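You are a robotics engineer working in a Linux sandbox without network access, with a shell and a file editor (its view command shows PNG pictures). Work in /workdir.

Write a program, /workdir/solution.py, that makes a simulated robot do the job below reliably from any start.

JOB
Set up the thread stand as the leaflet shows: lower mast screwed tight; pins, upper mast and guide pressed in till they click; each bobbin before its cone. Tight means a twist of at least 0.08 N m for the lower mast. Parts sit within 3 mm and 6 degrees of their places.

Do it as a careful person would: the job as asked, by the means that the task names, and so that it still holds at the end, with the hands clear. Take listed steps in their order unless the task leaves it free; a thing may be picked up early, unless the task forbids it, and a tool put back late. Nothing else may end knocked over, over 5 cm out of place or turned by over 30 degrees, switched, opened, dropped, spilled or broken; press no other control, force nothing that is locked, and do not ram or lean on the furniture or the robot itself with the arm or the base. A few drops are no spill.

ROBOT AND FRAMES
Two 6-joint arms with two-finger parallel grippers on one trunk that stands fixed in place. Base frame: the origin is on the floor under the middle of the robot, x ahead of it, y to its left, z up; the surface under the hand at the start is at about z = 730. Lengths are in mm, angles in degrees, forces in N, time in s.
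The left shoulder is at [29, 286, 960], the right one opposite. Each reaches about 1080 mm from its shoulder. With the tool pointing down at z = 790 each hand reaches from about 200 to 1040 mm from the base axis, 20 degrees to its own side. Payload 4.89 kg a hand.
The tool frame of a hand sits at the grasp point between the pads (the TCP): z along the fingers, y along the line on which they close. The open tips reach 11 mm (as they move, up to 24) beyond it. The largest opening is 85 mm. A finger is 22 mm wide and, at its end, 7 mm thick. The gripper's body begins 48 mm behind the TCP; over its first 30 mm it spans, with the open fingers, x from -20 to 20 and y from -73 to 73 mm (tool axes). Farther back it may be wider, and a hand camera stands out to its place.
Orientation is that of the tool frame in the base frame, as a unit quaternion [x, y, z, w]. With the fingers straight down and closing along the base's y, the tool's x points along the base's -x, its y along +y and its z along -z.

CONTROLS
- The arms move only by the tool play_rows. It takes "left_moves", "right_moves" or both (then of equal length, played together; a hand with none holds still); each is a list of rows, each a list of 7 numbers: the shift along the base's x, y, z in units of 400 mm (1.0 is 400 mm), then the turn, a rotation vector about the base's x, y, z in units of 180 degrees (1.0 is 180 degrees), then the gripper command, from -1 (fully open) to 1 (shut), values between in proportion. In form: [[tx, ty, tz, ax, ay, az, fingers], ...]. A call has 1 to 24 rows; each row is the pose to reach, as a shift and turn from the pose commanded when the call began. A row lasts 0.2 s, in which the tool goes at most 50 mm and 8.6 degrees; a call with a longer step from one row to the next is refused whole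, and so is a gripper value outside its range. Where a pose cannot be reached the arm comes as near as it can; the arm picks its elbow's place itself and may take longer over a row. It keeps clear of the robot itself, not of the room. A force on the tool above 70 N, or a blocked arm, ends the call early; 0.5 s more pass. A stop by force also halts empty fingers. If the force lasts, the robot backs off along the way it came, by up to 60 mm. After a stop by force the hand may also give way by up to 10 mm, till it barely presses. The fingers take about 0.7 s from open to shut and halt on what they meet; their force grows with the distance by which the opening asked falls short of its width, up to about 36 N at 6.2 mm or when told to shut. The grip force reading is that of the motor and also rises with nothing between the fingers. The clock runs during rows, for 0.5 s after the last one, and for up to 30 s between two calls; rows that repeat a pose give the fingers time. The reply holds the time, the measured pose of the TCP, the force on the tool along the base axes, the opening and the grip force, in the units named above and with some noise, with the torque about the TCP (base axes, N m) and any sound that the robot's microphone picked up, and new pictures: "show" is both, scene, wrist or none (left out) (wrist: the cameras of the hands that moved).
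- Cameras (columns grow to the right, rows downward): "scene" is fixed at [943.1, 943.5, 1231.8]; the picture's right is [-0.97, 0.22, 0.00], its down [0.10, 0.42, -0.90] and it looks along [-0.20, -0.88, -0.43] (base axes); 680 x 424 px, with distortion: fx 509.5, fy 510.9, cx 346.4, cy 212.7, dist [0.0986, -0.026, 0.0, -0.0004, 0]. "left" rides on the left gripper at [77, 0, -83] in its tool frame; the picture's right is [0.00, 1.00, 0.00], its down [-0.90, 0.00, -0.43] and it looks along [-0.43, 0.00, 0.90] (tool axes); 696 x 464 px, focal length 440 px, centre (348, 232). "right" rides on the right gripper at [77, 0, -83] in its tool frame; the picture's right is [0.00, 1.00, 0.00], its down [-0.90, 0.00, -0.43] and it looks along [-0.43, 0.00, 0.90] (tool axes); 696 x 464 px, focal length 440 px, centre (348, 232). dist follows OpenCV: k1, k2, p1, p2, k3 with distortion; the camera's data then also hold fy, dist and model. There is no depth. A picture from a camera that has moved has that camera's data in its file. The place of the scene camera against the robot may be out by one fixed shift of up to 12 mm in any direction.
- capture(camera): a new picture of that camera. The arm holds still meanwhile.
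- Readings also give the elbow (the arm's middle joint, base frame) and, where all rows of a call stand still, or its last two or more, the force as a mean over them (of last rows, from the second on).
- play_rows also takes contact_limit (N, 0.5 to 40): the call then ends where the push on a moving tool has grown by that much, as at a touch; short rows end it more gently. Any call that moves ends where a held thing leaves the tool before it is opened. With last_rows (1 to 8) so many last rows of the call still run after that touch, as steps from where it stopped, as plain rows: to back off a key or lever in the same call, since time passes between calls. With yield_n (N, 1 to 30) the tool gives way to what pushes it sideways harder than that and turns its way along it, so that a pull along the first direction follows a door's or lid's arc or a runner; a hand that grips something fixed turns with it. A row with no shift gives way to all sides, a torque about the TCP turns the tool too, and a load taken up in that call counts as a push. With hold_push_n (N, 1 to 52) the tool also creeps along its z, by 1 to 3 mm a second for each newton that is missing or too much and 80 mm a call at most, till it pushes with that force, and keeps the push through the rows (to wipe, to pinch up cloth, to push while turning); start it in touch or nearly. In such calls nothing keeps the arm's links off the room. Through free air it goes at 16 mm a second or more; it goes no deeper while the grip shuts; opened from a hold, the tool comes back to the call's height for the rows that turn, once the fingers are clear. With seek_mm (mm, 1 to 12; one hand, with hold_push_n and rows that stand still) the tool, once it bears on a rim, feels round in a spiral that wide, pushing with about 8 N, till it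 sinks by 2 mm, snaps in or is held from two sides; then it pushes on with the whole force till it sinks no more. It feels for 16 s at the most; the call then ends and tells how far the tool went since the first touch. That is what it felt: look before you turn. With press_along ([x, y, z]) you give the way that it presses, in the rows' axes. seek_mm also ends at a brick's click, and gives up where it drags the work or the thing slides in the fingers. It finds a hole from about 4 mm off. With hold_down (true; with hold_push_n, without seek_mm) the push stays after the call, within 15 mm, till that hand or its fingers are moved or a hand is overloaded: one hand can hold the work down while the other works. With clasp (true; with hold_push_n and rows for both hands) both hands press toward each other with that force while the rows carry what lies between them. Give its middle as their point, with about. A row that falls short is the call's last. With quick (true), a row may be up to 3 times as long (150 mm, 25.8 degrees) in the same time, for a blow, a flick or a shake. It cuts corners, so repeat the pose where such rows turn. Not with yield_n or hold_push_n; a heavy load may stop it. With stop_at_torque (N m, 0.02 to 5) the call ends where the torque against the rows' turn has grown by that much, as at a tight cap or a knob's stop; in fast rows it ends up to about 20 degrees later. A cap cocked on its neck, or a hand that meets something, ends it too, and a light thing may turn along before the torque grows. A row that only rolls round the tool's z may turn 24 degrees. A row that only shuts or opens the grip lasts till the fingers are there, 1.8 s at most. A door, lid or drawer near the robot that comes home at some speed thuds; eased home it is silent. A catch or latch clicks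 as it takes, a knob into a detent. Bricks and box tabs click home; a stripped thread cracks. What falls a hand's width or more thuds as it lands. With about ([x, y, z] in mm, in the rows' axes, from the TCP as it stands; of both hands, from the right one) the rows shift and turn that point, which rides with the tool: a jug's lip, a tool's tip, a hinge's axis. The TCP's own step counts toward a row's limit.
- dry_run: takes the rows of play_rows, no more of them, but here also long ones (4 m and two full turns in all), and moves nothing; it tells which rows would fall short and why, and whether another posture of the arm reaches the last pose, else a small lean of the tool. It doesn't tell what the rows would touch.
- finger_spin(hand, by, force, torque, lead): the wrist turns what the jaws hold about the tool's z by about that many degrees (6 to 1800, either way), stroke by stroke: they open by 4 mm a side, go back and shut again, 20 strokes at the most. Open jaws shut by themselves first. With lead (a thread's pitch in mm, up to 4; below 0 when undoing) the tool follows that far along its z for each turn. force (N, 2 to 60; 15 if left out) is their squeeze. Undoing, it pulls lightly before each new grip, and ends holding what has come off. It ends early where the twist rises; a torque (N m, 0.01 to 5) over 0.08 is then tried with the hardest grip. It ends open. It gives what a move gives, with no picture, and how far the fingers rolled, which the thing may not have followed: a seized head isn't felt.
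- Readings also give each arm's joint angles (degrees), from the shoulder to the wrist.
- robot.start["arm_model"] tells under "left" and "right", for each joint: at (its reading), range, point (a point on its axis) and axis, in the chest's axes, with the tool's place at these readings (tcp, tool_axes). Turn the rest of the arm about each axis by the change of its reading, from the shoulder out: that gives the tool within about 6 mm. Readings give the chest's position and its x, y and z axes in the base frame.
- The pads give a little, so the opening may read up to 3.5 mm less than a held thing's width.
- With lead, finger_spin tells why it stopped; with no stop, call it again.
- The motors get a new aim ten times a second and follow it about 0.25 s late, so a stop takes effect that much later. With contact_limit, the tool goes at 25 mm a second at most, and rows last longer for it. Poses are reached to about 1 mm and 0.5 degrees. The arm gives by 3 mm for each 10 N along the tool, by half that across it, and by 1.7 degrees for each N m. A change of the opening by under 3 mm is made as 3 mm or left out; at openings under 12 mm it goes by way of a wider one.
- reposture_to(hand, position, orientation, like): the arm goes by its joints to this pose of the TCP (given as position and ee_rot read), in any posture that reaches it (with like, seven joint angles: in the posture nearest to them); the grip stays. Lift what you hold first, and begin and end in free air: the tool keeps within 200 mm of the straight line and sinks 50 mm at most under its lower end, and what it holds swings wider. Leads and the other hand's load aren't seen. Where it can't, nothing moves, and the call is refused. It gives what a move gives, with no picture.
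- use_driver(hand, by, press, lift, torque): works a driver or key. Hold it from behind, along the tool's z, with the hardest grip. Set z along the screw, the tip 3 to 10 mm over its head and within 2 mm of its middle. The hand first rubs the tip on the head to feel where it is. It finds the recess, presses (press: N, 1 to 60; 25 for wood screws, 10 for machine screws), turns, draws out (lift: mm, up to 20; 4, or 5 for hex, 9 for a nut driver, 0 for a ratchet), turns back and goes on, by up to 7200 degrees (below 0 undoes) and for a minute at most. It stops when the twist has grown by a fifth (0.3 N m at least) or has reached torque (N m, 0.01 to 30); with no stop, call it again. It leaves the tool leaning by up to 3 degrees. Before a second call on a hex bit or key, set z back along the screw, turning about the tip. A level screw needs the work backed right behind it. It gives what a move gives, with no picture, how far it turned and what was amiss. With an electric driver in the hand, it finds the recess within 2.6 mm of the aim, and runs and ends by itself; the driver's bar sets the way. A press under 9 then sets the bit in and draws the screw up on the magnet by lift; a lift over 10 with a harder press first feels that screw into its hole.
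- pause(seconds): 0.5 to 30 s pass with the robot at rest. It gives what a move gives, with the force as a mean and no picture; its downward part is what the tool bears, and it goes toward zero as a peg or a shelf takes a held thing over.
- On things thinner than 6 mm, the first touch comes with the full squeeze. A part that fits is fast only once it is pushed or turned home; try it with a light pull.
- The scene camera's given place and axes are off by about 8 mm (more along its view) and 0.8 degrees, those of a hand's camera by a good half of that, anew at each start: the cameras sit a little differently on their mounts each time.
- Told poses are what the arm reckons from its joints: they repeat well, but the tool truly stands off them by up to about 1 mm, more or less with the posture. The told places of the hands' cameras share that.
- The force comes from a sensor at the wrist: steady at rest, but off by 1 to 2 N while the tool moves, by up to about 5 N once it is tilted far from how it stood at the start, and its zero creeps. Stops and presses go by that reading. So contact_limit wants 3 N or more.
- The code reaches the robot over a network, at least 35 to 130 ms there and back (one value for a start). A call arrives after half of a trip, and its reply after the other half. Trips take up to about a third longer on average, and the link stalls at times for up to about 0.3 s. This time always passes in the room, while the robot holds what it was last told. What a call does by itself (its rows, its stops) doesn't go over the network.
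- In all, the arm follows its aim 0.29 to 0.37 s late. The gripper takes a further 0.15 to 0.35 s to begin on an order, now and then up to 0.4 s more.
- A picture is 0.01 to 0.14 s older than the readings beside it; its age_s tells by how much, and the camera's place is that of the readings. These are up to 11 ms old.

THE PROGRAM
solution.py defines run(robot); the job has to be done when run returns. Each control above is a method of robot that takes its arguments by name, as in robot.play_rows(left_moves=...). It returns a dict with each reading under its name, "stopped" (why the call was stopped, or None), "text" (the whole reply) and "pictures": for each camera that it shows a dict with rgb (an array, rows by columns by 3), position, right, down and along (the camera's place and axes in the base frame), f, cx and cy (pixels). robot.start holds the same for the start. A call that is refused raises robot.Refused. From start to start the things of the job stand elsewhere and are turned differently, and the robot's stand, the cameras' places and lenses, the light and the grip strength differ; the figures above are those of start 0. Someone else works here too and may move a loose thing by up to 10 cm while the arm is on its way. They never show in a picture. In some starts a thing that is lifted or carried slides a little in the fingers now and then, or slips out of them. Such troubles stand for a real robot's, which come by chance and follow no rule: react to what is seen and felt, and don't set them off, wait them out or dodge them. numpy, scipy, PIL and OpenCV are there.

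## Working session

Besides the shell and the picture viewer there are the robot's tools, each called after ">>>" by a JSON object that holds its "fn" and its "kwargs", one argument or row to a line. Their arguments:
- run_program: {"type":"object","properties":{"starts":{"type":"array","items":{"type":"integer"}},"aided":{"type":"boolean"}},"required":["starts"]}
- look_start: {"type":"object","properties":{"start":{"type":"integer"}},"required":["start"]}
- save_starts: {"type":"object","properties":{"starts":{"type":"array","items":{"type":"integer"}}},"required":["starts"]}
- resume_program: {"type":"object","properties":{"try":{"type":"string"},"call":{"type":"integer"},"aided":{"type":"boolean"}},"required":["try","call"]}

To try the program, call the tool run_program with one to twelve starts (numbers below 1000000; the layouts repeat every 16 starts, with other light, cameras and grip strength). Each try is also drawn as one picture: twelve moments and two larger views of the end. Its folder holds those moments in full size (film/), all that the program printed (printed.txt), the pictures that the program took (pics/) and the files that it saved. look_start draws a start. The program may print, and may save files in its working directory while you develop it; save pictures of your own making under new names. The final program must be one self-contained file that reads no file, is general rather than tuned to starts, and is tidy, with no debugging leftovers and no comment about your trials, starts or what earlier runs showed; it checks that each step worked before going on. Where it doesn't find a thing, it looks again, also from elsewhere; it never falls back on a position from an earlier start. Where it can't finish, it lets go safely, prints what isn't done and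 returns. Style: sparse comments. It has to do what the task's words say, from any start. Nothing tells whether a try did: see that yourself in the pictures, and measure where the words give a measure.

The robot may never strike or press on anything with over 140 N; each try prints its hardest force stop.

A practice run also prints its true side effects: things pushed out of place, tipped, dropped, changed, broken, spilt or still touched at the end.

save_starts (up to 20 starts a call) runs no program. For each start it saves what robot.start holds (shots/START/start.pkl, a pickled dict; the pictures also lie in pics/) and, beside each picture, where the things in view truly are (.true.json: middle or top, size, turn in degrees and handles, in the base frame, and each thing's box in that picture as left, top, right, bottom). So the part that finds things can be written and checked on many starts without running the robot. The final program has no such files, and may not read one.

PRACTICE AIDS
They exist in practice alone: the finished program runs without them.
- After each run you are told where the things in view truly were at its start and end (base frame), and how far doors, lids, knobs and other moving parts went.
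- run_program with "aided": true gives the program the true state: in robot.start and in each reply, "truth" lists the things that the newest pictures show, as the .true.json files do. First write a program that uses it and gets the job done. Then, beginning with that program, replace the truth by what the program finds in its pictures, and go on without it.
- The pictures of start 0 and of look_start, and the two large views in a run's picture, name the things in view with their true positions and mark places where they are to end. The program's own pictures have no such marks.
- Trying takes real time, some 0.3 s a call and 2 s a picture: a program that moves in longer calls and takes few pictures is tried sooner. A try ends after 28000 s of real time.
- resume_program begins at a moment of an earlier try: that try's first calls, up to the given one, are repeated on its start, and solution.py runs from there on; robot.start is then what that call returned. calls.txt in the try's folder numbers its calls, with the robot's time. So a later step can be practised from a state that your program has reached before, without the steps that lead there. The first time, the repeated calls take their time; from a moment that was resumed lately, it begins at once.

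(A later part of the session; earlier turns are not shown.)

```bash
cd /workdir && cat src/70_job.py; cat dev/rec.py dev/build.sh dev/mock.py
```

```text
# ---------------------------------------------------------------- handling a part

# Where to try for a hole, in a widening spiral; the camera is less sure along the tool's x than across it.
PROBES = [0.55 * np.sqrt(k) * turn(Z, 137.5 * k)[:3, 0] * [1.5, 1, 0] for k in range(16)]


class Handler(Bench):
    """Takes parts up and puts them down."""

    def stance(self, hand, part, place, grasps, rise):
        return stance(hand, part.kind, place, grasps, rise, self.ground(), self.obstacles(hand, part))

    def plan(self, parts, place, travel):
        """The part, hand and grasp with which one of the parts is best taken to place, or None."""
        best, choice = np.inf, None
        for hand in sorted(self.hands, key=lambda hand: hand is not self.hand):
            for cost, grasps in grips(parts[0].kind):
                cost += 0 if hand is self.hand else 3
                if cost >= best:
                    break
                put = None
                for part in parts:
                    take = self.stance(hand, part, part.pose, grasps, 25)
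                    if cost + take.min() < best:
                        put = self.stance(hand, part, place, grasps, travel) if put is None else put
                        eyes = (part.pose @ grasps @ shift(z=-STAND_OFF) @ CAMERA)[:, :3, 3]
                        body = part.kind.shape.balls_at(part.pose)[::3, :3]
                        take += [3 * np.mean(~in_sight(body, eye, self.things(part))) if np.isfinite(t) else 0 for t, eye in zip(take, eyes)]
                        total = cost + take + (put if part.kind is GUIDE else put.min())
                        if total.min() < best:
                            best, choice = total.min(), (part, hand, grasps[total.argmin()])
        if choice: print("plan", choice[0].kind.name, choice[1].side, "cost %.1f tilt %.0f" % (best, np.degrees(np.arcsin(-choice[2][2, 0]))), "tip %.1f" % (choice[2] @ [0, 0, fingertip(choice[0].kind.width), 1])[2], end="")  #D
        return choice

    def grip(self, part, grasp):
        """Takes a last look at the part from close by, then closes the fingers on it."""
        hand, kind = self.hand, part.kind
        hand.fingers = min(hand.fingers, kind.width + SPARE)
        self.travel(part.pose @ grasp @ shift(z=-STAND_OFF))
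        hand.set_fingers(kind.width + SPARE)
        T, support = self.refit(part, part.pose, [self.glance(part)], (10, 8, 6, 4, 3, 2))
        print(" close %.2f" % support, (T[:3, 3] - part.pose[:3, 3]).round(1), round(angle(T[:3, 2], part.pose[:3, 2]), 1), end="")  #D
        if support < 0.55:
            self.miss(part)
            raise Lost("it is not where it was")
        part.pose = T if kind is GUIDE else pose(T[:3, 3], aligned(part.pose, T[:3, 2])[:3, :3])
        goal = part.pose @ grasp
        hand.move(goal @ shift(z=-STAND_OFF + 15))
        hand.feel(goal[:3, 3] - hand.pose[:3, 3], 6, 5)
        if norm(goal[:3, 3] - hand.pose[:3, 3]) > 2.5:
            hand.back_off()
            raise Lost("the fingers met something on their way to it")
        if kind.rack and part.pose[2, 2] < 0.5:
            # A lying rod is held well only if the fingertips reach right down to the ground.
            hand.feel(9 * goal[:3, 2], 4, 1.5)
            hand.relax()
        hand.set_fingers(0)
        print(" grip %.1f/%.1f %.0fN" % (hand.opening, kind.width, hand.reply[hand.side + "_gripper_force"]))  #D
        if not -4.5 < hand.opening - kind.width < 4:
            self.miss(part)
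            hand.back_off()
            raise Lost("the fingers didn't close on it")

    def take(self, part, hand, grasp):
        self.use(hand)
        self.grip(part, grasp)
        hand.load = load = Load(part, inv(hand.pose) @ part.pose, hand.opening)
        # Closing, the pads have drawn the part's axis into the plane midway between them.
        middle = load.inside @ shift(z=load.hold)
        load.inside = moved(aligned(middle, middle[:3, 2] * [1, 0, 1]), -middle[1, 3] * Y) @ shift(z=-load.hold)
        up = part.pose[:3, 2] if part.kind.rack and part.pose[2, 2] > 0.9 else Z
        part.pose = None
        if hand.feel(30 * up, 9, 5):
            self.let_go()
            raise Lost("it is stuck")
        self.glance()

    def check_load(self, view):
        """Measures how the part lies in the fingers; between the pads it can only slide and swivel."""
        load = self.hand.load
        kind, screens = load.part.kind, self.things()

        def fitted(inside, leeway, reaches):
            leeway = (leeway, 0.5, leeway, 0.4, leeway, 0.4)
            T, support = fit(kind.shape, view.tool @ inside, [view], leeway, reaches, screens, load.hold, held=True)
            return support, inv(view.tool) @ T

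        support, inside = fitted(load.inside, 0.6, (4, 3, 2, 2))
        null = support  #D
        if support < 0.72:
            middle = apply(load.inside, load.hold * Z)
            slides = [shift(*middle + [x, 0, z]) @ turn(Y, swivel) @ shift(*-middle) @ load.inside
                      for x, z, swivel in grid((-6, 0, 6), (-5, 0, 5, 10), (-10, -4, 0, 4, 10))]
            slid = max((fitted(slide, 3, (10, 7, 4, 2)) for slide in slides), key=lambda found: found[0])
            slid = fitted(slid[1], 2, (4, 3, 2, 2))
            if slid[0] > support + 0.15:
                support, inside = slid
        d = twist_between(load.inside @ shift(z=kind.hold), inside @ shift(z=kind.hold)); print(" hand %.2f %.2f" % (null, support), d[:3].round(1), np.degrees(d[4]).round(1), "SLID" * int(null != support), end="")  #D
        if support > 0.4:
            load.inside = inside

    def tool_at(self, place, travel):
        """The best pose of the tool for putting its load at place, or None."""
        hand, load = self.hand, self.hand.load
        grasps = (SPINS[:1] if load.part.kind is GUIDE else SPINS) @ inv(load.inside)
        cost = self.stance(hand, load.part, place, grasps, travel)
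        cost += abs(posture(hand.side, place @ grasps)[1] - posture(hand.side, hand.pose[None])[1]) / 200
        return place @ grasps[cost.argmin()] if np.isfinite(cost.min()) else None

    def sighting(self, tool, entry):
        """A free pose near tool from which the load doesn't hide the point entry."""
        hand, load = self.hand, self.hand.load
        shifts = grid(*[(-150, -100, -60, -40, -20, 0, 20, 40, 60, 100, 150)] * 2, (0, 25, 50))
        poses = np.array([moved(tool, s) for s in shifts[np.argsort(norm(shifts, axis=1))]])
        gaps = clearance(hand.balls(poses, load=load.balls()), self.ground() + self.obstacles(hand))
        ring = entry + 7 * SPINS[::3, :3, 0]
        for T in poses[(gaps > min(gaps[0] - 0.5, 10)) & (posture(hand.side, poses)[0] < 0.95)]:
            x, y, z = apply(inv(T @ CAMERA), ring).T
            things = [(load.part.kind.shape, T @ load.inside)] + [t for t in self.things() if norm(t[1][:2, 3] - entry[:2]) > 5]
            if np.all((abs(x / z) < 0.6) & (y / z > -0.45) & (y / z < 0.1) & in_sight(ring, (T @ CAMERA)[:3, 3], things)):
                return T
        return tool

    def carry(self, place, travel):
        """Brings the load close above place and measures it there. Returns the view."""
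        hand = self.hand
        for _ in range(3):
            tool = self.tool_at(place, travel)
            if tool is None:
                raise Lost("it can't be put there with this grip")
            self.travel(self.sighting(moved(tool, (travel + 10) * Z), place[:3, 3] + travel * Z))
            view = self.glance()
            self.check_load(view)
            if angle(hand.load_pose()[:3, 2], place[:3, 2]) < 3:
                break
        return view

    def thread(self, entry, axes):
        """Sets the load, turned to these axes, on the point entry; if it bears on a rim, lifts it and tries close by."""
        hand = self.hand
        for k, probe in enumerate(PROBES):
            spot = entry + apply(turn(Z, heading(hand.pose[:3, 1]) - 90), probe)
            (hand.move if k else self.travel)(pose(spot + 6 * Z, axes) @ inv(hand.load.inside))
            hand.feel(-14 * Z, 6, 2, first=(spot - hand.load_pose()[:3, 3]) * [1, 1, 0])
            print("  sunk %.1f" % (entry[2] - hand.load_pose()[2, 3]), (hand.load_pose()[:2, 3] - entry[:2]).round(1), end="")  #D
            if entry[2] - hand.load_pose()[2, 3] > 3.6:
                return
        raise Lost("it doesn't go in")

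    def lower(self, place, travel, lean=np.zeros(3), short=0):
        """Slides the load down to place, drawing a leaning post upright. Returns how far above place it stopped."""
        hand = self.hand

        def left():
            return hand.load_pose()[2, 3] - place[2, 3]

        axes = (place if hand.load.part.kind is GUIDE else aligned(hand.load_pose(), place[:3, 2]))[:3, :3]
        if travel:
            self.thread(place[:3, 3] + travel * Z + lean, axes)
        else:
            self.travel(pose(place[:3, 3] + 6 * Z, axes) @ inv(hand.load.inside))
        if norm(lean) > 1.2:
            hand.feel(-lean, 6)
        if left() > 20:
            hand.feel((8 - left()) * Z, 10, 5)
        if short or not hand.load.part.kind.click:
            hand.push_down(max(left() - short, 0) + 1, 4)
        print("  left %.1f" % left(), hand.reply[hand.side + "_ft_force"], end="")  #D
        return left()

    def let_go(self):
        self.hand.load.part.pose = self.hand.load_pose()
        self.hand.back_off()

    def rests(self, kind, near):
        """Free places to put a part down for a while, with the travel into each: upright ones first."""
        solids = furniture(self.mat) + solids_of(self.things()) + self.ground()[2:]
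        spots = apply(self.mat, grid(range(-360, 361, 60), range(-110, 111, 55), [0]))
        spots = spots[np.argsort(norm(spots - near, axis=1))]
        spots = spots[clearance(np.c_[spots, 0 * spots[:, 0] + 30][:, None], solids) > 25]
        stands = [moved(aligned(self.mat, Z), spot - self.mat[:3, 3]) for spot in spots[::2][:6]]
        if kind.rack:
            taken = [part.pose[:3, 3] for part in self.parts if part.pose is not None]
            stands = [T for shape, T in self.racks if shape is kind.rack and norm(np.reshape(taken, (-1, 3)) - T[:3, 3], axis=1).min(initial=99) > 10]
        for T in stands:
            for yaw in (0, 90, 180, 270) if kind is GUIDE else (0,):
                yield T @ turn(Z, yaw), kind.rack.top if kind.rack else 0
        for spot in spots[::3][:3]:
            for T in resting(kind.shape, kind.lying, 90, 0):
                T = moved(T, spot)
                if clearance(kind.shape.balls_at(T)[None], solids)[0] > 15:
                    yield T, 0

    def put_down(self, place, travel):
        self.carry(place, travel)
        self.lower(place, travel, short=0.1)
        self.let_go()

    def get_rid(self):
        """Puts the load down at the first free place that this grip allows."""
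        for place, travel in self.rests(self.hand.load.part.kind, self.hand.pose[:3, 3]):
            if self.tool_at(place, travel) is not None:
                return self.put_down(place, travel)
        raise Lost("there is nowhere to put it down")

    def fetch(self, parts, place):
        """Takes up one of the parts so that it can go to place, if need be by way of a rest and a new grip."""
        kind = parts[0].kind
        if choice := self.plan(parts, place, kind.travel):
            return self.take(*choice)
        for rest, travel in self.rests(kind, (parts[0].pose[:3, 3] + place[:3, 3]) / 2):
            if self.plan([Part(kind, rest)], place, kind.travel) and (choice := self.plan(parts, rest, travel)):
                self.take(*choice)
                self.put_down(rest, travel)
                break
        if not (choice := self.plan(parts, place, kind.travel)):
            raise Lost("there is no way to take it")
        self.take(*choice)


# ---------------------------------------------------------------- the job

TIGHT = 0.16    # N m
TRIES = 9


class Job(Handler):
    @property
    def done(self):
        return sum(part.seated for part in self.parts)

    def loose(self, kind):
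        return [part for part in self.parts if part.kind is kind and part.pose is not None and not part.seated]

    def locate(self, part, place, views):
        """Where the views show a part near place, given the play of pins and masts, and how well they bear it out."""
        pivot = part.kind.shape.top - 120
        screens = self.screens(part)
        starts = [place @ shift(z=pivot) @ turn(X, a) @ turn(Y, b) @ shift(z=-pivot) for a, b in grid(*[np.arange(-2, 3) * 1.2] * 2)]
        return max((fit(part.kind.shape, T, views, (0.3, 0.3, 0.3, 1, 1, 1), (6, 4, 3, 2), screens, pivot) for T in starts),
                   key=lambda found: found[1])

    def shows(self, part, place, views):
        """Do the views show the part at place?"""
        T, support = self.locate(part, place, views)
        print(" seat %.2f" % support, (apply(inv(place) @ T, part.kind.shape.top * Z) - part.kind.shape.top * Z).round(1), end="")  #D
        return support > 0.58 and norm(apply(T, part.kind.shape.middle) - apply(place, part.kind.shape.middle)) < 3

    def lean(self, place, view):
        """How far the top of the pin or mast that stands at place is off its axis."""
        posts = [part for part in self.parts if part.seated and part.kind.click and norm(part.pose[:2, 3] - place[:2, 3]) < 5]
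        for post in sorted(posts, key=lambda part: -part.pose[2, 3])[:1]:
            T, support = self.locate(post, post.pose, [view])
            top = post.kind.shape.top * Z
            print("  lean %.2f" % support, (apply(T, top) - apply(post.pose, top)).round(1), end="")  #D
            if support > 0.6:
                return (apply(T, top) - apply(post.pose, top)) * [1, 1, 0]
        return np.zeros(3)

    def insert(self, seat):
        """Puts the load in its seat and lets go. True if it is home."""
        hand, kind = self.hand, self.hand.load.part.kind
        view = self.carry(self.stand @ seat, kind.travel)
        if not self.check_stand(view):
            self.find_stand()
            view = self.carry(self.stand @ seat, kind.travel)
        place = self.stand @ seat
        hand.clicked = False
        left = self.lower(place, kind.travel, self.lean(place, view), kind.thread)
        if kind.click and not hand.clicked:
            hand.push_down(left, kind.click)
            left = hand.load_pose()[2, 3] - place[2, 3]
            print("  push left %.1f" % left, hand.clicked, hand.reply[hand.side + "_ft_force"], end="")  #D
        if left > kind.thread + 4 and not hand.clicked:
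            raise Lost(f"it sticks {left:.0f} mm above its seat")
        self.let_go()
        return hand.clicked or not (kind.click or kind.thread)

    def from_above(self, part, height, opening):
        """The best pose of the tool in the part's frame with the fingers straight down and their tips at this height."""
        tools = SPINS @ shift(z=height) @ FINGERS_DOWN @ shift(z=-fingertip(opening))
        strain, roll, _ = posture(self.hand.side, part.pose @ tools)
        gap = clearance(self.hand.balls(part.pose @ tools, opening + SPARE), self.obstacles(self.hand, part))
        return tools[np.argmin(abs(roll) / 100 + strain + np.maximum(15 - gap, 0))]

    def tighten(self, part):
        """Grips the lower mast from straight above and screws it down. True once the twist is there."""
        hand = self.hand
        self.grip(part, self.from_above(part, part.kind.hold - part.kind.depth, part.kind.width))
        hand.play(paced(line(hand.aim, hand.aim @ turn(Z, 120)), 10), hold_push_n=5)
        for _ in range(3):
            reply = hand.note(self.robot.finger_spin(hand=hand.side, by=1800, force=20, torque=TIGHT, lead=1.25))
            print("  spin", reply["fingers rolled"], reply["stopped"], hand.pose[:3, 3].round(1))  #D
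            if reply["stopped"]:
                break
        hand.set_fingers(part.kind.width + SPARE)
        hand.back_off()
        return "torque" in (reply["stopped"] or "")

    def press(self, part):
        """Presses on the part's top with a shut finger's tip. True once it clicks."""
        hand = self.hand
        tool = part.pose @ self.from_above(part, part.kind.shape.top + 12, 0) @ shift(y=3)
        hand.set_fingers(0)
        self.travel(tool)
        hand.clicked = False
        for force in (28, 38):
            if not hand.clicked:
                hand.push_down(hand.pose[2, 3] - tool[2, 3] + 12, force)
                print("  PRESS", force, hand.clicked, hand.reply[hand.side + "_ft_force"], (hand.pose[2, 3] - tool[2, 3]).round(1), end="")  #D
        hand.back_off()
        return hand.clicked

    def do_step(self, kind, seat):
        """One try at a step, going on from wherever the last one ended."""
        part = next((part for part in self.loose(kind) if norm(part.pose[:3, 3] - (self.stand @ seat)[:3, 3]) < 5), None)
        home = not (kind.click or kind.thread)
        if part is None:
            if not (self.hand.load or self.loose(kind)):
                raise Lost("it is nowhere in sight")
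            if not self.hand.load:
                in_the_way = [part for part in self.loose(kind) if beyond(self.stand, (123, 73), [part.pose[:3, 3]]) < 0]
                self.fetch(in_the_way or self.loose(kind), self.stand @ seat)
            part = self.hand.load.part
            home = self.insert(seat)
        part.pose = place = self.stand @ seat
        if not home:
            part.pose = moved(place, kind.thread * Z)
            home = self.tighten(part) if kind.thread else self.press(part)
            part.pose = place
        if not (self.shows(part, place, [self.glance(part)]) or self.shows(part, place, self.look_at(kind, place))):
            part.pose = None
            raise Lost("it is not seen in its seat")
        if not home:
            raise Lost("it isn't tight" if kind.thread else "it hasn't clicked")
        part.seated = True
        print("  OK t %.0f" % self.hand.reply["time_s"])  #D

    def look_at(self, kind, place):
        front = heading(self.stand[:3, 1])
        return [view for yaw in (-50, 50) for view in self.look(apply(place, kind.shape.middle), 260, yaw=front + yaw, tilt=10)]

    def recover(self, kind, seat, regrip):
        """Lifts the load clear after a mishap or, with an empty hand, looks for whatever is not where it was."""
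        hand, place = self.hand, self.stand @ seat
        point = hand.pose[:3, 3] * [1, 1, 0] + self.mat[2, 3] * Z
        at_seat = norm(point[:2] - place[:2, 3]) < 40
        hand.relax()
        if hand.load:
            hand.feel(max(place[2, 3] + kind.travel + 10 - hand.load_pose()[2, 3] if at_seat else 0, 10) * Z, 12, 5)
            if regrip:
                self.get_rid()
            return
        hand.set_fingers(max(hand.opening, kind.width + SPARE))
        for part in self.missing():
            if part.kind is kind and at_seat and self.shows(part, place, self.look_at(kind, place)):
                part.pose = place
                return
        self.search(point)

    def assemble(self):
        """Takes the steps in their order, each only once the one before it has worked."""
        for kind, seat in STEPS[self.done:]:
            for attempt in range(TRIES):
                try:
                    if attempt:
                        self.recover(kind, shift(*seat), regrip=attempt % 3 == 0)
                    elif self.missing():
                        self.search(self.misses[-1] if self.misses else None)
                    self.do_step(kind, shift(*seat))
                    break
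                except Lost as trouble:
                    print(f"{kind.name}: {trouble}")
            else:
                raise Lost(f"the {kind.name} could not be fitted")

    def withdraw(self):
        """Puts down whatever is held and takes the hand away."""
        if self.hand.load:
            self.hand.relax()
            self.hand.feel(20 * Z, 12, 5)
            self.get_rid()
        self.park(self.hand)


def run(robot):
    job = Job(robot)
    try:
        job.get_bearings()
        job.assemble()
    except Lost as trouble:
        print(f"Stopped: {trouble}. Not done:", ", ".join(kind.name for kind, _ in STEPS[job.done:]))
    for _ in range(3):
        try:
            return job.withdraw()
        except Lost as trouble:
            print(f"While withdrawing: {trouble}")


# ---- dev tail: records calls
import pickle as _pk, time as _time
np.set_printoptions(suppress=True)
class _Rec:
    def __init__(s,r): s._r=r; s.start=r.start; s.Refused=r.Refused; s.log=[]
    def __getattr__(s,n):
        f=getattr(s._r,n)
        def g(**k):
            out=f(**k); s.log.append((n,k,out))
            for l in out.get('text','').splitlines():
                if l.startswith('heard') and 'snap' not in l: print('  !!',len(s.log),l)
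            st=out.get('stopped')
            if st and 'as much as was asked' not in st and 'bears again' not in st and n!='finger_spin': print('  !!',len(s.log),st[:200])
            return out
        return g
_run=run
_snap=Hand.snap
_VIEWS=[]
def _snap2(self):
    before=self.pose; v=_snap(self); j=_JOB[0]
    _VIEWS.append(dict(call=len(self.robot.log),side=self.side,picture=v.picture,opening=v.opening,aim=before,stand=j.stand,
        parts=[(p.pose,p.seated) for p in j.parts],racks=[(s is CUP,T) for s,T in j.racks],load=self.load and (j.parts.index(self.load.part),self.load.inside,self.load.width)))
    if j.hand.calibrated: print(' [v%d c%d]'%(len(_VIEWS)-1,len(self.robot.log)),end='')
    return v
Hand.snap=_snap2
_JOB=[]
_init=Job.__init__
def _init2(self,r): _JOB.append(self); _init(self,r)
Job.__init__=_init2
_STATES=[]
_FIRST=[]
_do=Job.do_step
def _do2(j,kind,seat):
    if not _STATES or sum(s for _,s in _STATES[-1]["parts"])<j.done:
        _STATES.append(dict(call=len(j.robot.log),side=j.hand.side,stand=j.stand,parts=[(p.pose,p.seated) for p in j.parts],racks=[(s is CUP,T) for s,T in j.racks],mat=j.mat,
            mounts={h.side:h.mount for h in j.hands},cal={h.side:h.calibrated for h in j.hands},fingers={h.side:h.fingers for h in j.hands}))
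    return _do(j,kind,seat)
Job.do_step=_do2
def run(robot):
    r=_Rec(robot); t=_time.time()
    try: _run(r)
    finally:
        j=_JOB[0]
        log=[(n,k,{a:b for a,b in o.items() if a!='pictures'}) for n,k,o in r.log]
        _pk.dump(dict(first=_FIRST,states=_STATES,views=_VIEWS,log=log,start=robot.start,mounts={h.side:h.mount for h in j.hands},mat=j.mat,stand=j.stand),open('rec.pkl','wb'))
        print('real %.0f s, cpu %.0f s'%(_time.time()-t,_time.process_time()))
#!/bin/bash
# with tails: keeps the lines marked #D; without: the final program
cd /workdir
if [ $# -gt 0 ]; then cat src/*.py "$@" > solution.py; else cat src/*.py | grep -v '#D$' > solution.py; fi
python3 -c "import ast;ast.parse(open('solution.py').read())"
"""kinematic dry run of the planning: mock.py layout..."""
exec(open('/workdir/dev/off.py').read())
import io,contextlib,re
L=pickle.load(open('/workdir/dev/layouts.pkl','rb'))
class Fake:
    class Refused(Exception): pass
    def __init__(s,start):
        s.start=start; s.t=0; s.P={d:pose(start[d+'_position'],Rotation.from_quat(start[d+'_ee_rot']).as_matrix()) for d in SHOULDERS}; s.w={d:85 for d in SHOULDERS}; s.width=0
    def reply(s):
        o=dict(stopped=None,text='heard: snap',time_s=s.t); o['fingers rolled']=0
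        for d,T in s.P.items(): o.update({d+'_position':T[:3,3],d+'_ee_rot':Rotation.from_matrix(T[:3,:3]).as_quat(),d+'_opening':s.w[d],d+'_gripper_force':0,d+'_ft_force':0})
        return o
    def play_rows(s,**k):
        for d in SHOULDERS:
            if rows:=k.get(d+'_moves'):
                R=np.array(rows); s.P[d]=twisted(s.P[d],R[-1,:6]*np.repeat([400,np.pi],3)); w=(1-R[-1,6])/2*85; s.w[d]=w if w else s.width
                st=np.diff(np.vstack([np.zeros(3),R[:,:3]*400]),axis=0); assert norm(st,axis=1).max()<50
                s.t+=.6+(np.maximum(norm(st,axis=1)/25,.2).sum() if 'contact_limit' in k else .2*len(rows))
        return s.reply()
    def finger_spin(s,**k): s.t+=100; return {**s.reply(),'stopped':'torque'}
Hand.snap=lambda h:None
Job.refit=lambda j,p,T,*a:(setattr(j.robot,'width',p.kind.width),(T,1))[1]
Job.check_load=lambda j,v:None
Job.check_stand=Job.shows=lambda *a:True
Job.lean=lambda *a:np.zeros(3)
Job.calibrate=lambda j,v:setattr(j.hand,'calibrated',True)
Job.search=Job.review=Job.find_stand=lambda *a:None
def make(n):
    l=L[n]; j=Job(Fake(pickle.load(open('/workdir/shots/%d/start.pkl'%n,'rb')))); j.mat,j.stand=l['mat'],l['stand']; j.racks=[(CUP if c else STUD,T) for c,T in l['racks']]
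    for p,T in zip(j.parts,l['parts']): p.pose=T
    return j
if __name__=='__main__':
  for n in map(int,sys.argv[1:]):
    j=make(n); o=io.StringIO(); t=time.process_time()
    with contextlib.redirect_stdout(o):
        try: j.use(j.hands[0]); j.assemble(); j.withdraw()
        except Lost as e: print('FAILED:',e)
    o=o.getvalue()
    print(n,'t%.0f cpu%.0f'%(j.robot.t,time.process_time()-t),' '.join(a[0]+b+('!%s'%c if float(c)>4 else '') for a,c,b in re.findall(r'(left|right) cost (\S+) tilt (\S+)',o)),sorted(set(re.findall(r'[a-zA-Z ]+: .*',o))))
```

```bash
cd /workdir && time timeout 500 python3 -u dev/mock.py 0 13 4 15
```

```text
0 t496 cpu35 l0 l20 l30 l40 l30 l30 l30 l0 l0 l10 l0 l0 l0 l10 l10 l10 l0 l0 []
13 t547 cpu46 l10 l30 l30 l40 l30 l30 l30 l0 r-75!10.1 r10 r0 r50 r10 r0 r0 r10 l10 l10 l10 l10 []
4 t548 cpu65 l0 l0 l0 l10 l30 l-50 l30 l0 l0 l0 l0 l0 l-30 l10 l10 r30!7.8 l0 r20!8.5 l0 l10 []
15 t508 cpu49 l0 l0 l0 l0 l30 l50 l30 l0 l0 l0 l0 l10 l10 l10 l10 l10 l0 l0 []
real	3m14.944s
user	3m15.617s
sys	0m0.216s
```

```bash
cd /workdir && dev/build.sh dev/rec.py
```

```text
(no output)
```

>>> {"fn": "run_program", "kwargs": {
  "starts": [29,20,31]
}}

```text
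start 29: the program ran to its end; ended at 905 s after 385 calls; force stops 0; side effects: none; picture: runs/021_start29/film.png
truly, at the start (base frame, mm): stand base middle [725.0, 53.0, 754.0], turned -135.0 degrees; cone holder middle [836.0, 199.0, 759.0], turned -135.0 degrees; red thread cone middle [666.0, -367.0, 753.0], turned -137.0 degrees; spool cap middle [682.0, -177.0, 749.0], turned 150.0 degrees; red wound bobbin middle [735.0, -108.0, 745.0], turned 79.0 degrees; cone holder middle [744.0, 228.0, 759.0], turned -44.0 degrees; cream thread cone middle [660.0, 162.0, 786.0], turned -110.0 degrees; spool cap middle [657.0, -277.0, 749.0], turned -123.0 degrees; cream wound bobbin middle [863.0, 122.0, 745.0], turned 125.0 degrees; cone holder middle [899.0, 331.0, 759.0], turned 58.0 degrees; teal thread cone middle [919.0, 162.0, 786.0], turned -135.0 degrees; spool cap middle [524.0, 85.0, 740.0], turned 114.0 degrees; teal wound bobbin middle [824.0, -32.0, 745.0], turned -135.0 degrees; spool pin middle [1039.0, 170.0, 802.0], turned -135.0 degrees; spool pin middle [1001.0, 131.0, 802.0], turned -135.0 degrees; spool pin middle [962.0, 92.0, 802.0], turned -135.0 degrees
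truly, at the end (base frame, mm): stand base middle [725.0, 52.0, 754.0], turned -135.0 degrees; cone holder middle [725.0, 52.0, 775.0], turned -60.0 degrees; red thread cone middle [782.0, 109.0, 806.0], turned -176.0 degrees; spool cap middle [782.0, 108.0, 864.0], turned -61.0 degrees; red wound bobbin middle [745.0, 146.0, 761.0], turned 62.0 degrees; cone holder middle [669.0, -4.0, 775.0], turned 46.0 degrees; cream thread cone middle [725.0, 53.0, 806.0], turned -77.0 degrees; spool cap middle [669.0, -4.0, 864.0], turned -93.0 degrees; cream wound bobbin middle [688.0, 89.0, 761.0], turned -173.0 degrees; cone holder middle [782.0, 109.0, 775.0], turned 41.0 degrees; teal thread cone middle [669.0, -4.0, 806.0], turned -120.0 degrees; spool cap middle [725.0, 53.0, 864.0], turned 98.0 degrees; teal wound bobbin middle [631.0, 33.0, 761.0], turned -180.0 degrees; lower mast middle [763.0, 14.0, 805.0], turned -120.0 degrees; upper mast middle [763.0, 14.0, 893.0], turned -107.0 degrees; thread guide middle [744.0, 34.0, 948.0], turned -137.0 degrees
16.8/16.8 36N
 [v69 c256] [v70 c258] hand 0.74 0.74 [-0.1  0.2  0.1] -0.0   stand 0.99 [-0.7 -0.1 -0.1]  lean 0.89 [-1.7  1.5  0. ]  sunk 8.2 [0.7 0. ]  left 0.1 [0.4, 0.0, 0.8] [v71 c265] seat 0.91 [-0.1  1.1  0. ]  OK t 650
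plan cap right cost 0.5 tilt 0 tip 6.0 [v72 c267] close 0.85 [ 0.5 -0.1  0.4] 0.0 grip 16.8/16.8 36N
 [v73 c272] [v74 c274] hand 0.81 0.81 [0.1 0.2 0.2] -0.2   stand 0.99 [ 0.5  0.1 -0. ]  lean 0.94 [-0.1  0.1 -0. ]  sunk 8.7 [0.2 0.5]  left 0.4 [0.6, -0.2, 0.2] [v75 c280] seat 0.84 [-0.3 -0.7  0. ]  OK t 680
plan cap right cost 0.5 tilt 0 tip 6.0 [v76 c282] close 0.84 [ 0.1 -0.3  0. ] 0.0 grip 16.4/16.8 36N
 [v77 c287] [v78 c289] hand 0.78 0.78 [-0.6  0.2 -0.3] -0.3   stand 1.00 [0.2 0.  0. ]  lean 0.86 [0.8 0.4 0. ]  sunk 8.3 [-0.2 -0.5]  left 0.3 [0.1, -0.3, 0.6] [v79 c295] seat 0.87 [-0.8  0.4 -0. ]  OK t 708
plan red bobbin right cost 1.4 tilt 10 tip 4.5 [v80 c298] close 0.96 [-0.2 -0.3  0.1] 0.0 grip 19.5/19.5 36N
 [v81 c303] [v82 c305] hand 0.84 0.84 [-0.2  0.1 -0.3] -0.1   stand 0.96 [-0.6  0.1 -0. ]  sunk 7.3 [-0.4  0. ]  left 0.6 [0.3, -0.2, 1.6] [v83 c311] seat 0.90 [-0.3  0.1  0.1]  OK t 742
plan cream bobbin left cost 4.0 tilt 10 tip 4.5 [v84 c315] close 0.72 [-0.   0.1  0.1] 0.0 grip 19.9/19.5 36N
 [v85 c320] [v86 c323] hand 0.80 0.80 [-0.5  0.1 -0.6] -0.3   stand 0.98 [0.1 0.6 0.3]  sunk 8.2 [-0.3 -0.4]  left -0.4 [0.5, -0.5, 0.9] [v87 c329] seat 0.85 [ 0.4 -0.2  0. ]  OK t 783
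plan teal bobbin left cost 1.4 tilt 10 tip 4.5 [v88 c331] close 0.88 [-0.4 -0.   0.2] 0.0 grip 20.3/19.5 36N
 [v89 c336] [v90 c338] hand 0.84 0.84 [ 0.   0.1 -0.2] -0.3   stand 0.97 [ 0.2 -0.3  0.1]  sunk 1.7 [0.1 0.2]  sunk 7.3 [-0.7  0.3]  left 0.5 [0.4, -0.4, 1.2] [v91 c346] seat 0.91 [-0.  -1.1  0.1]  OK t 817
plan upper mast left cost 1.3 tilt 10 tip 80.2 [v92 c348] close 0.88 [0.  0.5 0. ] 0.0 grip 10.1/10.0 35N
 [v93 c353] [v94 c355] hand 0.81 0.81 [-0.1  0.1 -0.1] 0.1   stand 0.96 [-0.3  0.4 -0. ]  sunk 7.8 [0.3 0. ]  left 11.2 [0.7, -0.7, -0.2]  push left -1.9 True [-2.3, -1.2, 21.3] [v95 c362] seat 0.79 [-0.3 -0.9 -0. ]  OK t 850
plan guide left cost 0.5 tilt 10 tip 5.1 [v96 c365] close 0.73 [0.2 0.2 0.2] 0.0 grip 16.0/16.4 36N
 [v97 c370] [v98 c373] hand 0.65 0.65 [ 0.6 -0.1 -0.7] 0.2   stand 0.98 [-0.   0.2 -0. ]  lean 0.76 [-0.1  0.7  0. ]  sunk 7.8 [-0.  -0.1]  left 4.2 [0.4, -0.3, -0.5]  push left -6.6 False [-1.6, -1.7, 18.2]  PRESS 28 True [-0.6, -0.2, 3.1] -11.3 [v99 c384] seat 0.80 [0.  0.1 0. ]  OK t 900
real 1120 s, cpu 82 s

start 20: the program ran to its end; ended at 1040 s after 466 calls; force stops 0; side effects: none; picture: runs/021_start20/film.png
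truly, at the start (base frame, mm): stand base middle [375.0, 600.0, 754.0], turned -90.0 degrees; cone holder middle [350.0, 782.0, 759.0], turned -90.0 degrees; red thread cone middle [655.0, 318.0, 777.0], turned -55.0 degrees; spool cap middle [261.0, 694.0, 749.0], turned 151.0 degrees; red wound bobbin middle [544.0, 519.0, 745.0], turned -162.0 degrees; cone holder middle [285.0, 932.0, 759.0], turned -19.0 degrees; cream thread cone middle [407.0, 936.0, 786.0], turned 161.0 degrees; spool cap middle [572.0, 259.0, 746.0], turned 104.0 degrees; cream wound bobbin middle [477.0, 473.0, 745.0], turned -133.0 degrees; cone holder middle [261.0, 838.0, 759.0], turned 48.0 degrees; teal thread cone middle [456.0, 799.0, 786.0], turned -93.0 degrees; spool cap middle [210.0, 537.0, 740.0], turned 75.0 degrees; teal wound bobbin middle [505.0, 610.0, 745.0], turned -90.0 degrees; spool pin middle [515.0, 905.0, 802.0], turned -90.0 degrees; spool pin middle [515.0, 850.0, 802.0], turned -90.0 degrees; spool pin middle [515.0, 795.0, 802.0], turned -90.0 degrees
truly, at the end (base frame, mm): stand base middle [375.0, 600.0, 754.0], turned -90.0 degrees; cone holder middle [375.0, 600.0, 775.0], turned -29.0 degrees; red thread cone middle [375.0, 681.0, 806.0], turned 5.0 degrees; spool cap middle [375.0, 600.0, 864.0], turned 121.0 degrees; red wound bobbin middle [323.0, 680.0, 761.0], turned -148.0 degrees; cone holder middle [375.0, 680.0, 775.0], turned -35.0 degrees; cream thread cone middle [374.0, 600.0, 806.0], turned -169.0 degrees; spool cap middle [374.0, 680.0, 864.0], turned 168.0 degrees; cream wound bobbin middle [323.0, 600.0, 761.0], turned 150.0 degrees; cone holder middle [375.0, 520.0, 775.0], turned -147.0 degrees; teal thread cone middle [374.0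, 520.0, 806.0], turned -108.0 degrees; spool cap middle [374.0, 520.0, 864.0], turned 45.0 degrees; teal wound bobbin middle [403.0, 422.0, 745.0], turned -76.0 degrees; lower mast middle [429.0, 600.0, 805.0], turned -45.0 degrees; upper mast middle [500.0, 270.0, 797.0], turned -90.0 degrees; thread guide middle [287.0, 322.0, 748.0], turned 176.0 degrees
ng on their way to it
 [v96 c336] [v97 c338] [v98 c340]plan cream bobbin left cost 2.1 tilt 10 tip 4.5 [v99 c342] close 0.89 [ 0.2 -0.4  0. ] 0.0cream bobbin: the fingers met something on their way to it
 [v100 c347] [v101 c349] [v102 c351]plan cream bobbin left cost 2.1 tilt 10 tip 4.5 [v103 c353] close 0.92 [ 0.2 -0.7  0. ] 0.0cream bobbin: the fingers met something on their way to it
 [v104 c358] [v105 c360] [v106 c362]plan cream bobbin left cost 2.1 tilt 10 tip 4.5 [v107 c364] close 0.88 [ 0.3 -0.7  0. ] 0.0cream bobbin: the fingers met something on their way to it
 [v108 c369] [v109 c371] [v110 c373]plan cream bobbin left cost 2.1 tilt 10 tip 4.5 [v111 c375] close 0.88 [ 0.5 -0.7 -0. ] 0.0cream bobbin: the fingers met something on their way to it
 [v112 c380] [v113 c382] [v114 c384]plan cream bobbin left cost 2.1 tilt 10 tip 4.5 [v115 c386] close 0.90 [ 0.5 -0.8 -0.1] 0.0 grip 19.9/19.5 32N
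 [v116 c391] [v117 c394] hand 0.91 0.91 [-0.3 -0.5 -0.4] -0.2   stand 0.96 [-0.4  0.   0.2]  sunk 1.1 [0.3 0.1]  sunk 1.6 [-0.1  0.5]  sunk 7.6 [-0.4 -0.5]  left 0.5 [0.6, -0.3, -0.5] [v118 c404] seat 0.90 [-0.  -0.5  0.1]  OK t 904
plan teal bobbin right cost 7.7 tilt 30 tip 9.0plan teal bobbin left cost 0.3 tilt 0 tip 2.5 [v119 c406] close 0.94 [-0.2 -0.2  0.1] 0.0 grip 20.3/19.5 32N
 [v120 c411] [v121 c413] hand 0.79 0.79 [ 0.1 -0.5 -0.3] -0.1   left 0.2 [0.1, -0.2, 0.0]plan teal bobbin right cost 7.7 tilt 30 tip 9.0calib right 2 0.98 [373.3 598.5 758.1] -90.26
teal bobbin: the right arm fell short of its pose (None)
teal bobbin: a move was refused: row 1 steps farther than a row can; nothing moved
teal bobbin: a move was refused: row 1 steps farther than a row can; nothing moved
teal bobbin: a move was refused: row 1 steps farther than a row can; nothing moved
teal bobbin: a move was refused: row 1 steps farther than a row can; nothing moved
teal bobbin: a move was refused: row 1 steps farther than a row can; nothing moved
teal bobbin: a move was refused: row 1 steps farther than a row can; nothing moved
teal bobbin: a move was refused: row 1 steps farther than a row can; nothing moved
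teal bobbin: a move was refused: row 1 steps farther than a row can; nothing moved
Stopped: the teal bobbin could not be fitted. Not done: teal bobbin, upper mast, guide
While withdrawing: the right arm fell short of its pose (None)
While withdrawing: the right arm fell short of its pose (None)
While withdrawing: the right arm fell short of its pose (None)
real 1101 s, cpu 116 s

start 31: the program ran to its end; ended at 932 s after 390 calls; force stops 0; side effects: none; picture: runs/021_start31/film.png
truly, at the start (base frame, mm): stand base middle [425.0, 550.0, 754.0], turned -90.0 degrees; cone holder middle [400.0, 732.0, 759.0], turned -90.0 degrees; red thread cone middle [510.0, 358.0, 786.0], turned -134.0 degrees; spool cap middle [303.0, 354.0, 749.0], turned -85.0 degrees; red wound bobbin middle [588.0, 711.0, 745.0], turned 178.0 degrees; cone holder middle [700.0, 819.0, 750.0], turned 116.0 degrees; cream thread cone middle [597.0, 912.0, 786.0], turned -69.0 degrees; spool cap middle [613.0, 308.0, 749.0], turned -175.0 degrees; cream wound bobbin middle [592.0, 466.0, 745.0], turned 103.0 degrees; cone holder middle [293.0, 836.0, 759.0], turned 106.0 degrees; teal thread cone middle [511.0, 741.0, 786.0], turned 36.0 degrees; spool cap middle [263.0, 641.0, 740.0], turned -138.0 degrees; teal wound bobbin middle [555.0, 560.0, 745.0], turned -90.0 degrees; spool pin middle [565.0, 855.0, 802.0], turned -90.0 degrees; spool pin middle [565.0, 800.0, 802.0], turned -90.0 degrees; spool pin middle [565.0, 745.0, 802.0], turned -90.0 degrees
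truly, at the end (base frame, mm): stand base middle [425.0, 549.0, 754.0], turned -90.0 degrees; cone holder middle [425.0, 629.0, 775.0], turned -105.0 degrees; red thread cone middle [424.0, 629.0, 806.0], turned -90.0 degrees; spool cap middle [424.0, 470.0, 864.0], turned -85.0 degrees; red wound bobbin middle [373.0, 630.0, 761.0], turned -152.0 degrees; cone holder middle [425.0, 470.0, 775.0], turned -79.0 degrees; cream thread cone middle [425.0, 550.0, 806.0], turned -24.0 degrees; spool cap middle [424.0, 629.0, 864.0], turned -131.0 degrees; cream wound bobbin middle [373.0, 550.0, 761.0], turned 104.0 degrees; cone holder middle [425.0, 549.0, 775.0], turned 103.0 degrees; teal thread cone middle [425.0, 469.0, 806.0], turned 21.0 degrees; spool cap middle [424.0, 550.0, 864.0], turned -169.0 degrees; teal wound bobbin middle [373.0, 470.0, 761.0], turned 121.0 degrees; lower mast middle [479.0, 549.0, 805.0], turned -60.0 degrees; upper mast middle [479.0, 549.0, 893.0], turned -45.0 degrees; thread guide middle [452.0, 549.0, 948.0], turned -90.0 degrees
 [v72 c254]plan cap left cost 0.9 tilt 10 tip 6.1 [v73 c257] close 0.83 [0.7 0.2 0.1] 0.0 grip 16.4/16.8 38N
 [v74 c262] [v75 c264] hand 0.74 0.74 [ 0.  -0.2  0.3] -0.1   stand 0.98 [-0.1  0.2  0.1]  lean 0.89 [ 0.6  0.5 -0. ]  sunk 7.9 [0.5 0.7]  left 1.2 [0.4, -0.2, 0.8] [v76 c270] seat 0.82 [-1.5  0.2 -0. ]  OK t 680
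plan cap left cost 1.6 tilt 10 tip 6.1 [v77 c272] close 0.87 [ 0.4 -0.2 -0.1] 0.0 grip 16.8/16.8 38N
 [v78 c277] [v79 c279] hand 0.78 0.78 [ 0.1 -0.1  0.2] -0.2   stand 0.97 [0.2 0.5 0. ]  lean 0.88 [ 0.   1.2 -0. ]  sunk 8.0 [0.2 0.7]  left 0.2 [0.3, -0.5, 0.8] [v80 c286] seat 0.87 [-0.8  0.4 -0. ]  OK t 709
plan red bobbin left cost 1.3 tilt 10 tip 4.5 [v81 c289] close 0.95 [ 0.2  0.6 -0. ] 0.0 grip 20.4/19.5 38N
 [v82 c294] [v83 c296] hand 0.85 0.85 [-0.1 -0.2 -0.1] -0.2   stand 0.94 [ 0.8 -0.9  0. ]  sunk 1.6 [-0.5  0.6]  sunk 0.8 [-0.4  0.6]  sunk 1.4 [-0.4  0.1]  sunk -0.7 [1.7 0.5]  sunk 7.7 [-1.3  0.6]  left 0.5 [0.6, 0.2, 0.4] [v84 c310] seat 0.93 [-0.6 -0.6  0.1]  OK t 757
plan cream bobbin left cost 1.9 tilt 10 tip 4.5 [v85 c312] close 0.92 [-0.1  0.1 -0.2] 0.0 grip 20.0/19.5 38N
 [v86 c317] [v87 c319] hand 0.90 0.90 [ 0.1 -0.2 -0.1] -0.0   stand 0.80 [0.1 0.6 0. ]  sunk 0.9 [-0.2  0.6]  sunk 7.6 [-0.8  0.2]  left 0.6 [0.7, 0.5, 0.6] [v88 c327] seat 0.86 [ 0.1 -0.7  0.1]  OK t 793
plan teal bobbin left cost 3.7 tilt 10 tip 4.5 [v89 c330] close 0.92 [ 0.9 -0.  -0.2] 0.0 grip 20.4/19.5 38N
 [v90 c335] [v91 c338] hand 0.82 0.82 [ 0.1 -0.2  0.2] -0.3   stand 0.89 [-0.4  0.  -0.1]  sunk 1.1 [0.1 0. ]  sunk 7.3 [-0.6  0.5]  left 0.8 [0.3, 0.0, 0.6] [v92 c346] seat 0.87 [-0.4  0.   0. ]  OK t 836
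plan upper mast left cost 1.0 tilt 0 tip 80.0 [v93 c348] close 0.87 [-0.2 -0.2 -0. ] 0.3 grip 10.0/10.0 38N
 [v94 c353] [v95 c355] hand 0.84 0.84 [ 0.  -0.2 -0. ] -0.2   stand 0.99 [-0.6 -0.3 -0.1]  sunk 7.0 [0.2 0.3]  left 12.0 [1.4, 1.7, 0.9]  push left -4.8 True [-0.4, 0.5, 20.7] [v96 c362] seat 0.80 [-0.9  1.  -0. ]  OK t 869
plan guide left cost 0.2 tilt 0 tip 5.0 [v97 c365] close 0.78 [ 0.4 -0.1 -0.4] 0.0 grip 15.6/16.4 38N
 [v98 c370] [v99 c372] hand 0.60 0.60 [ 0.4 -0.  -0.1] 0.5   stand 0.50 [1.6 0.4 0. ] [v100 c374]  stand 0.94 [-0.1  0.   0. ] [v101 c376] hand 0.60 0.60 [ 0.  -0.1  0.1] 0.2   lean 0.72 [ 0.7 -0.4 -0. ]  sunk 3.1 [0.4 0.2]  sunk 7.3 [-0.7  0.3]  left 4.7 [1.0, -0.2, 0.1]  push left -8.2 False [1.0, 0.1, 19.2]  PRESS 28 True [-0.4, -0.2, 4.4] -13.2 [v102 c389] seat 0.79 [ 0.6  1.6 -0.2]  OK t 927
real 1112 s, cpu 94 s
```

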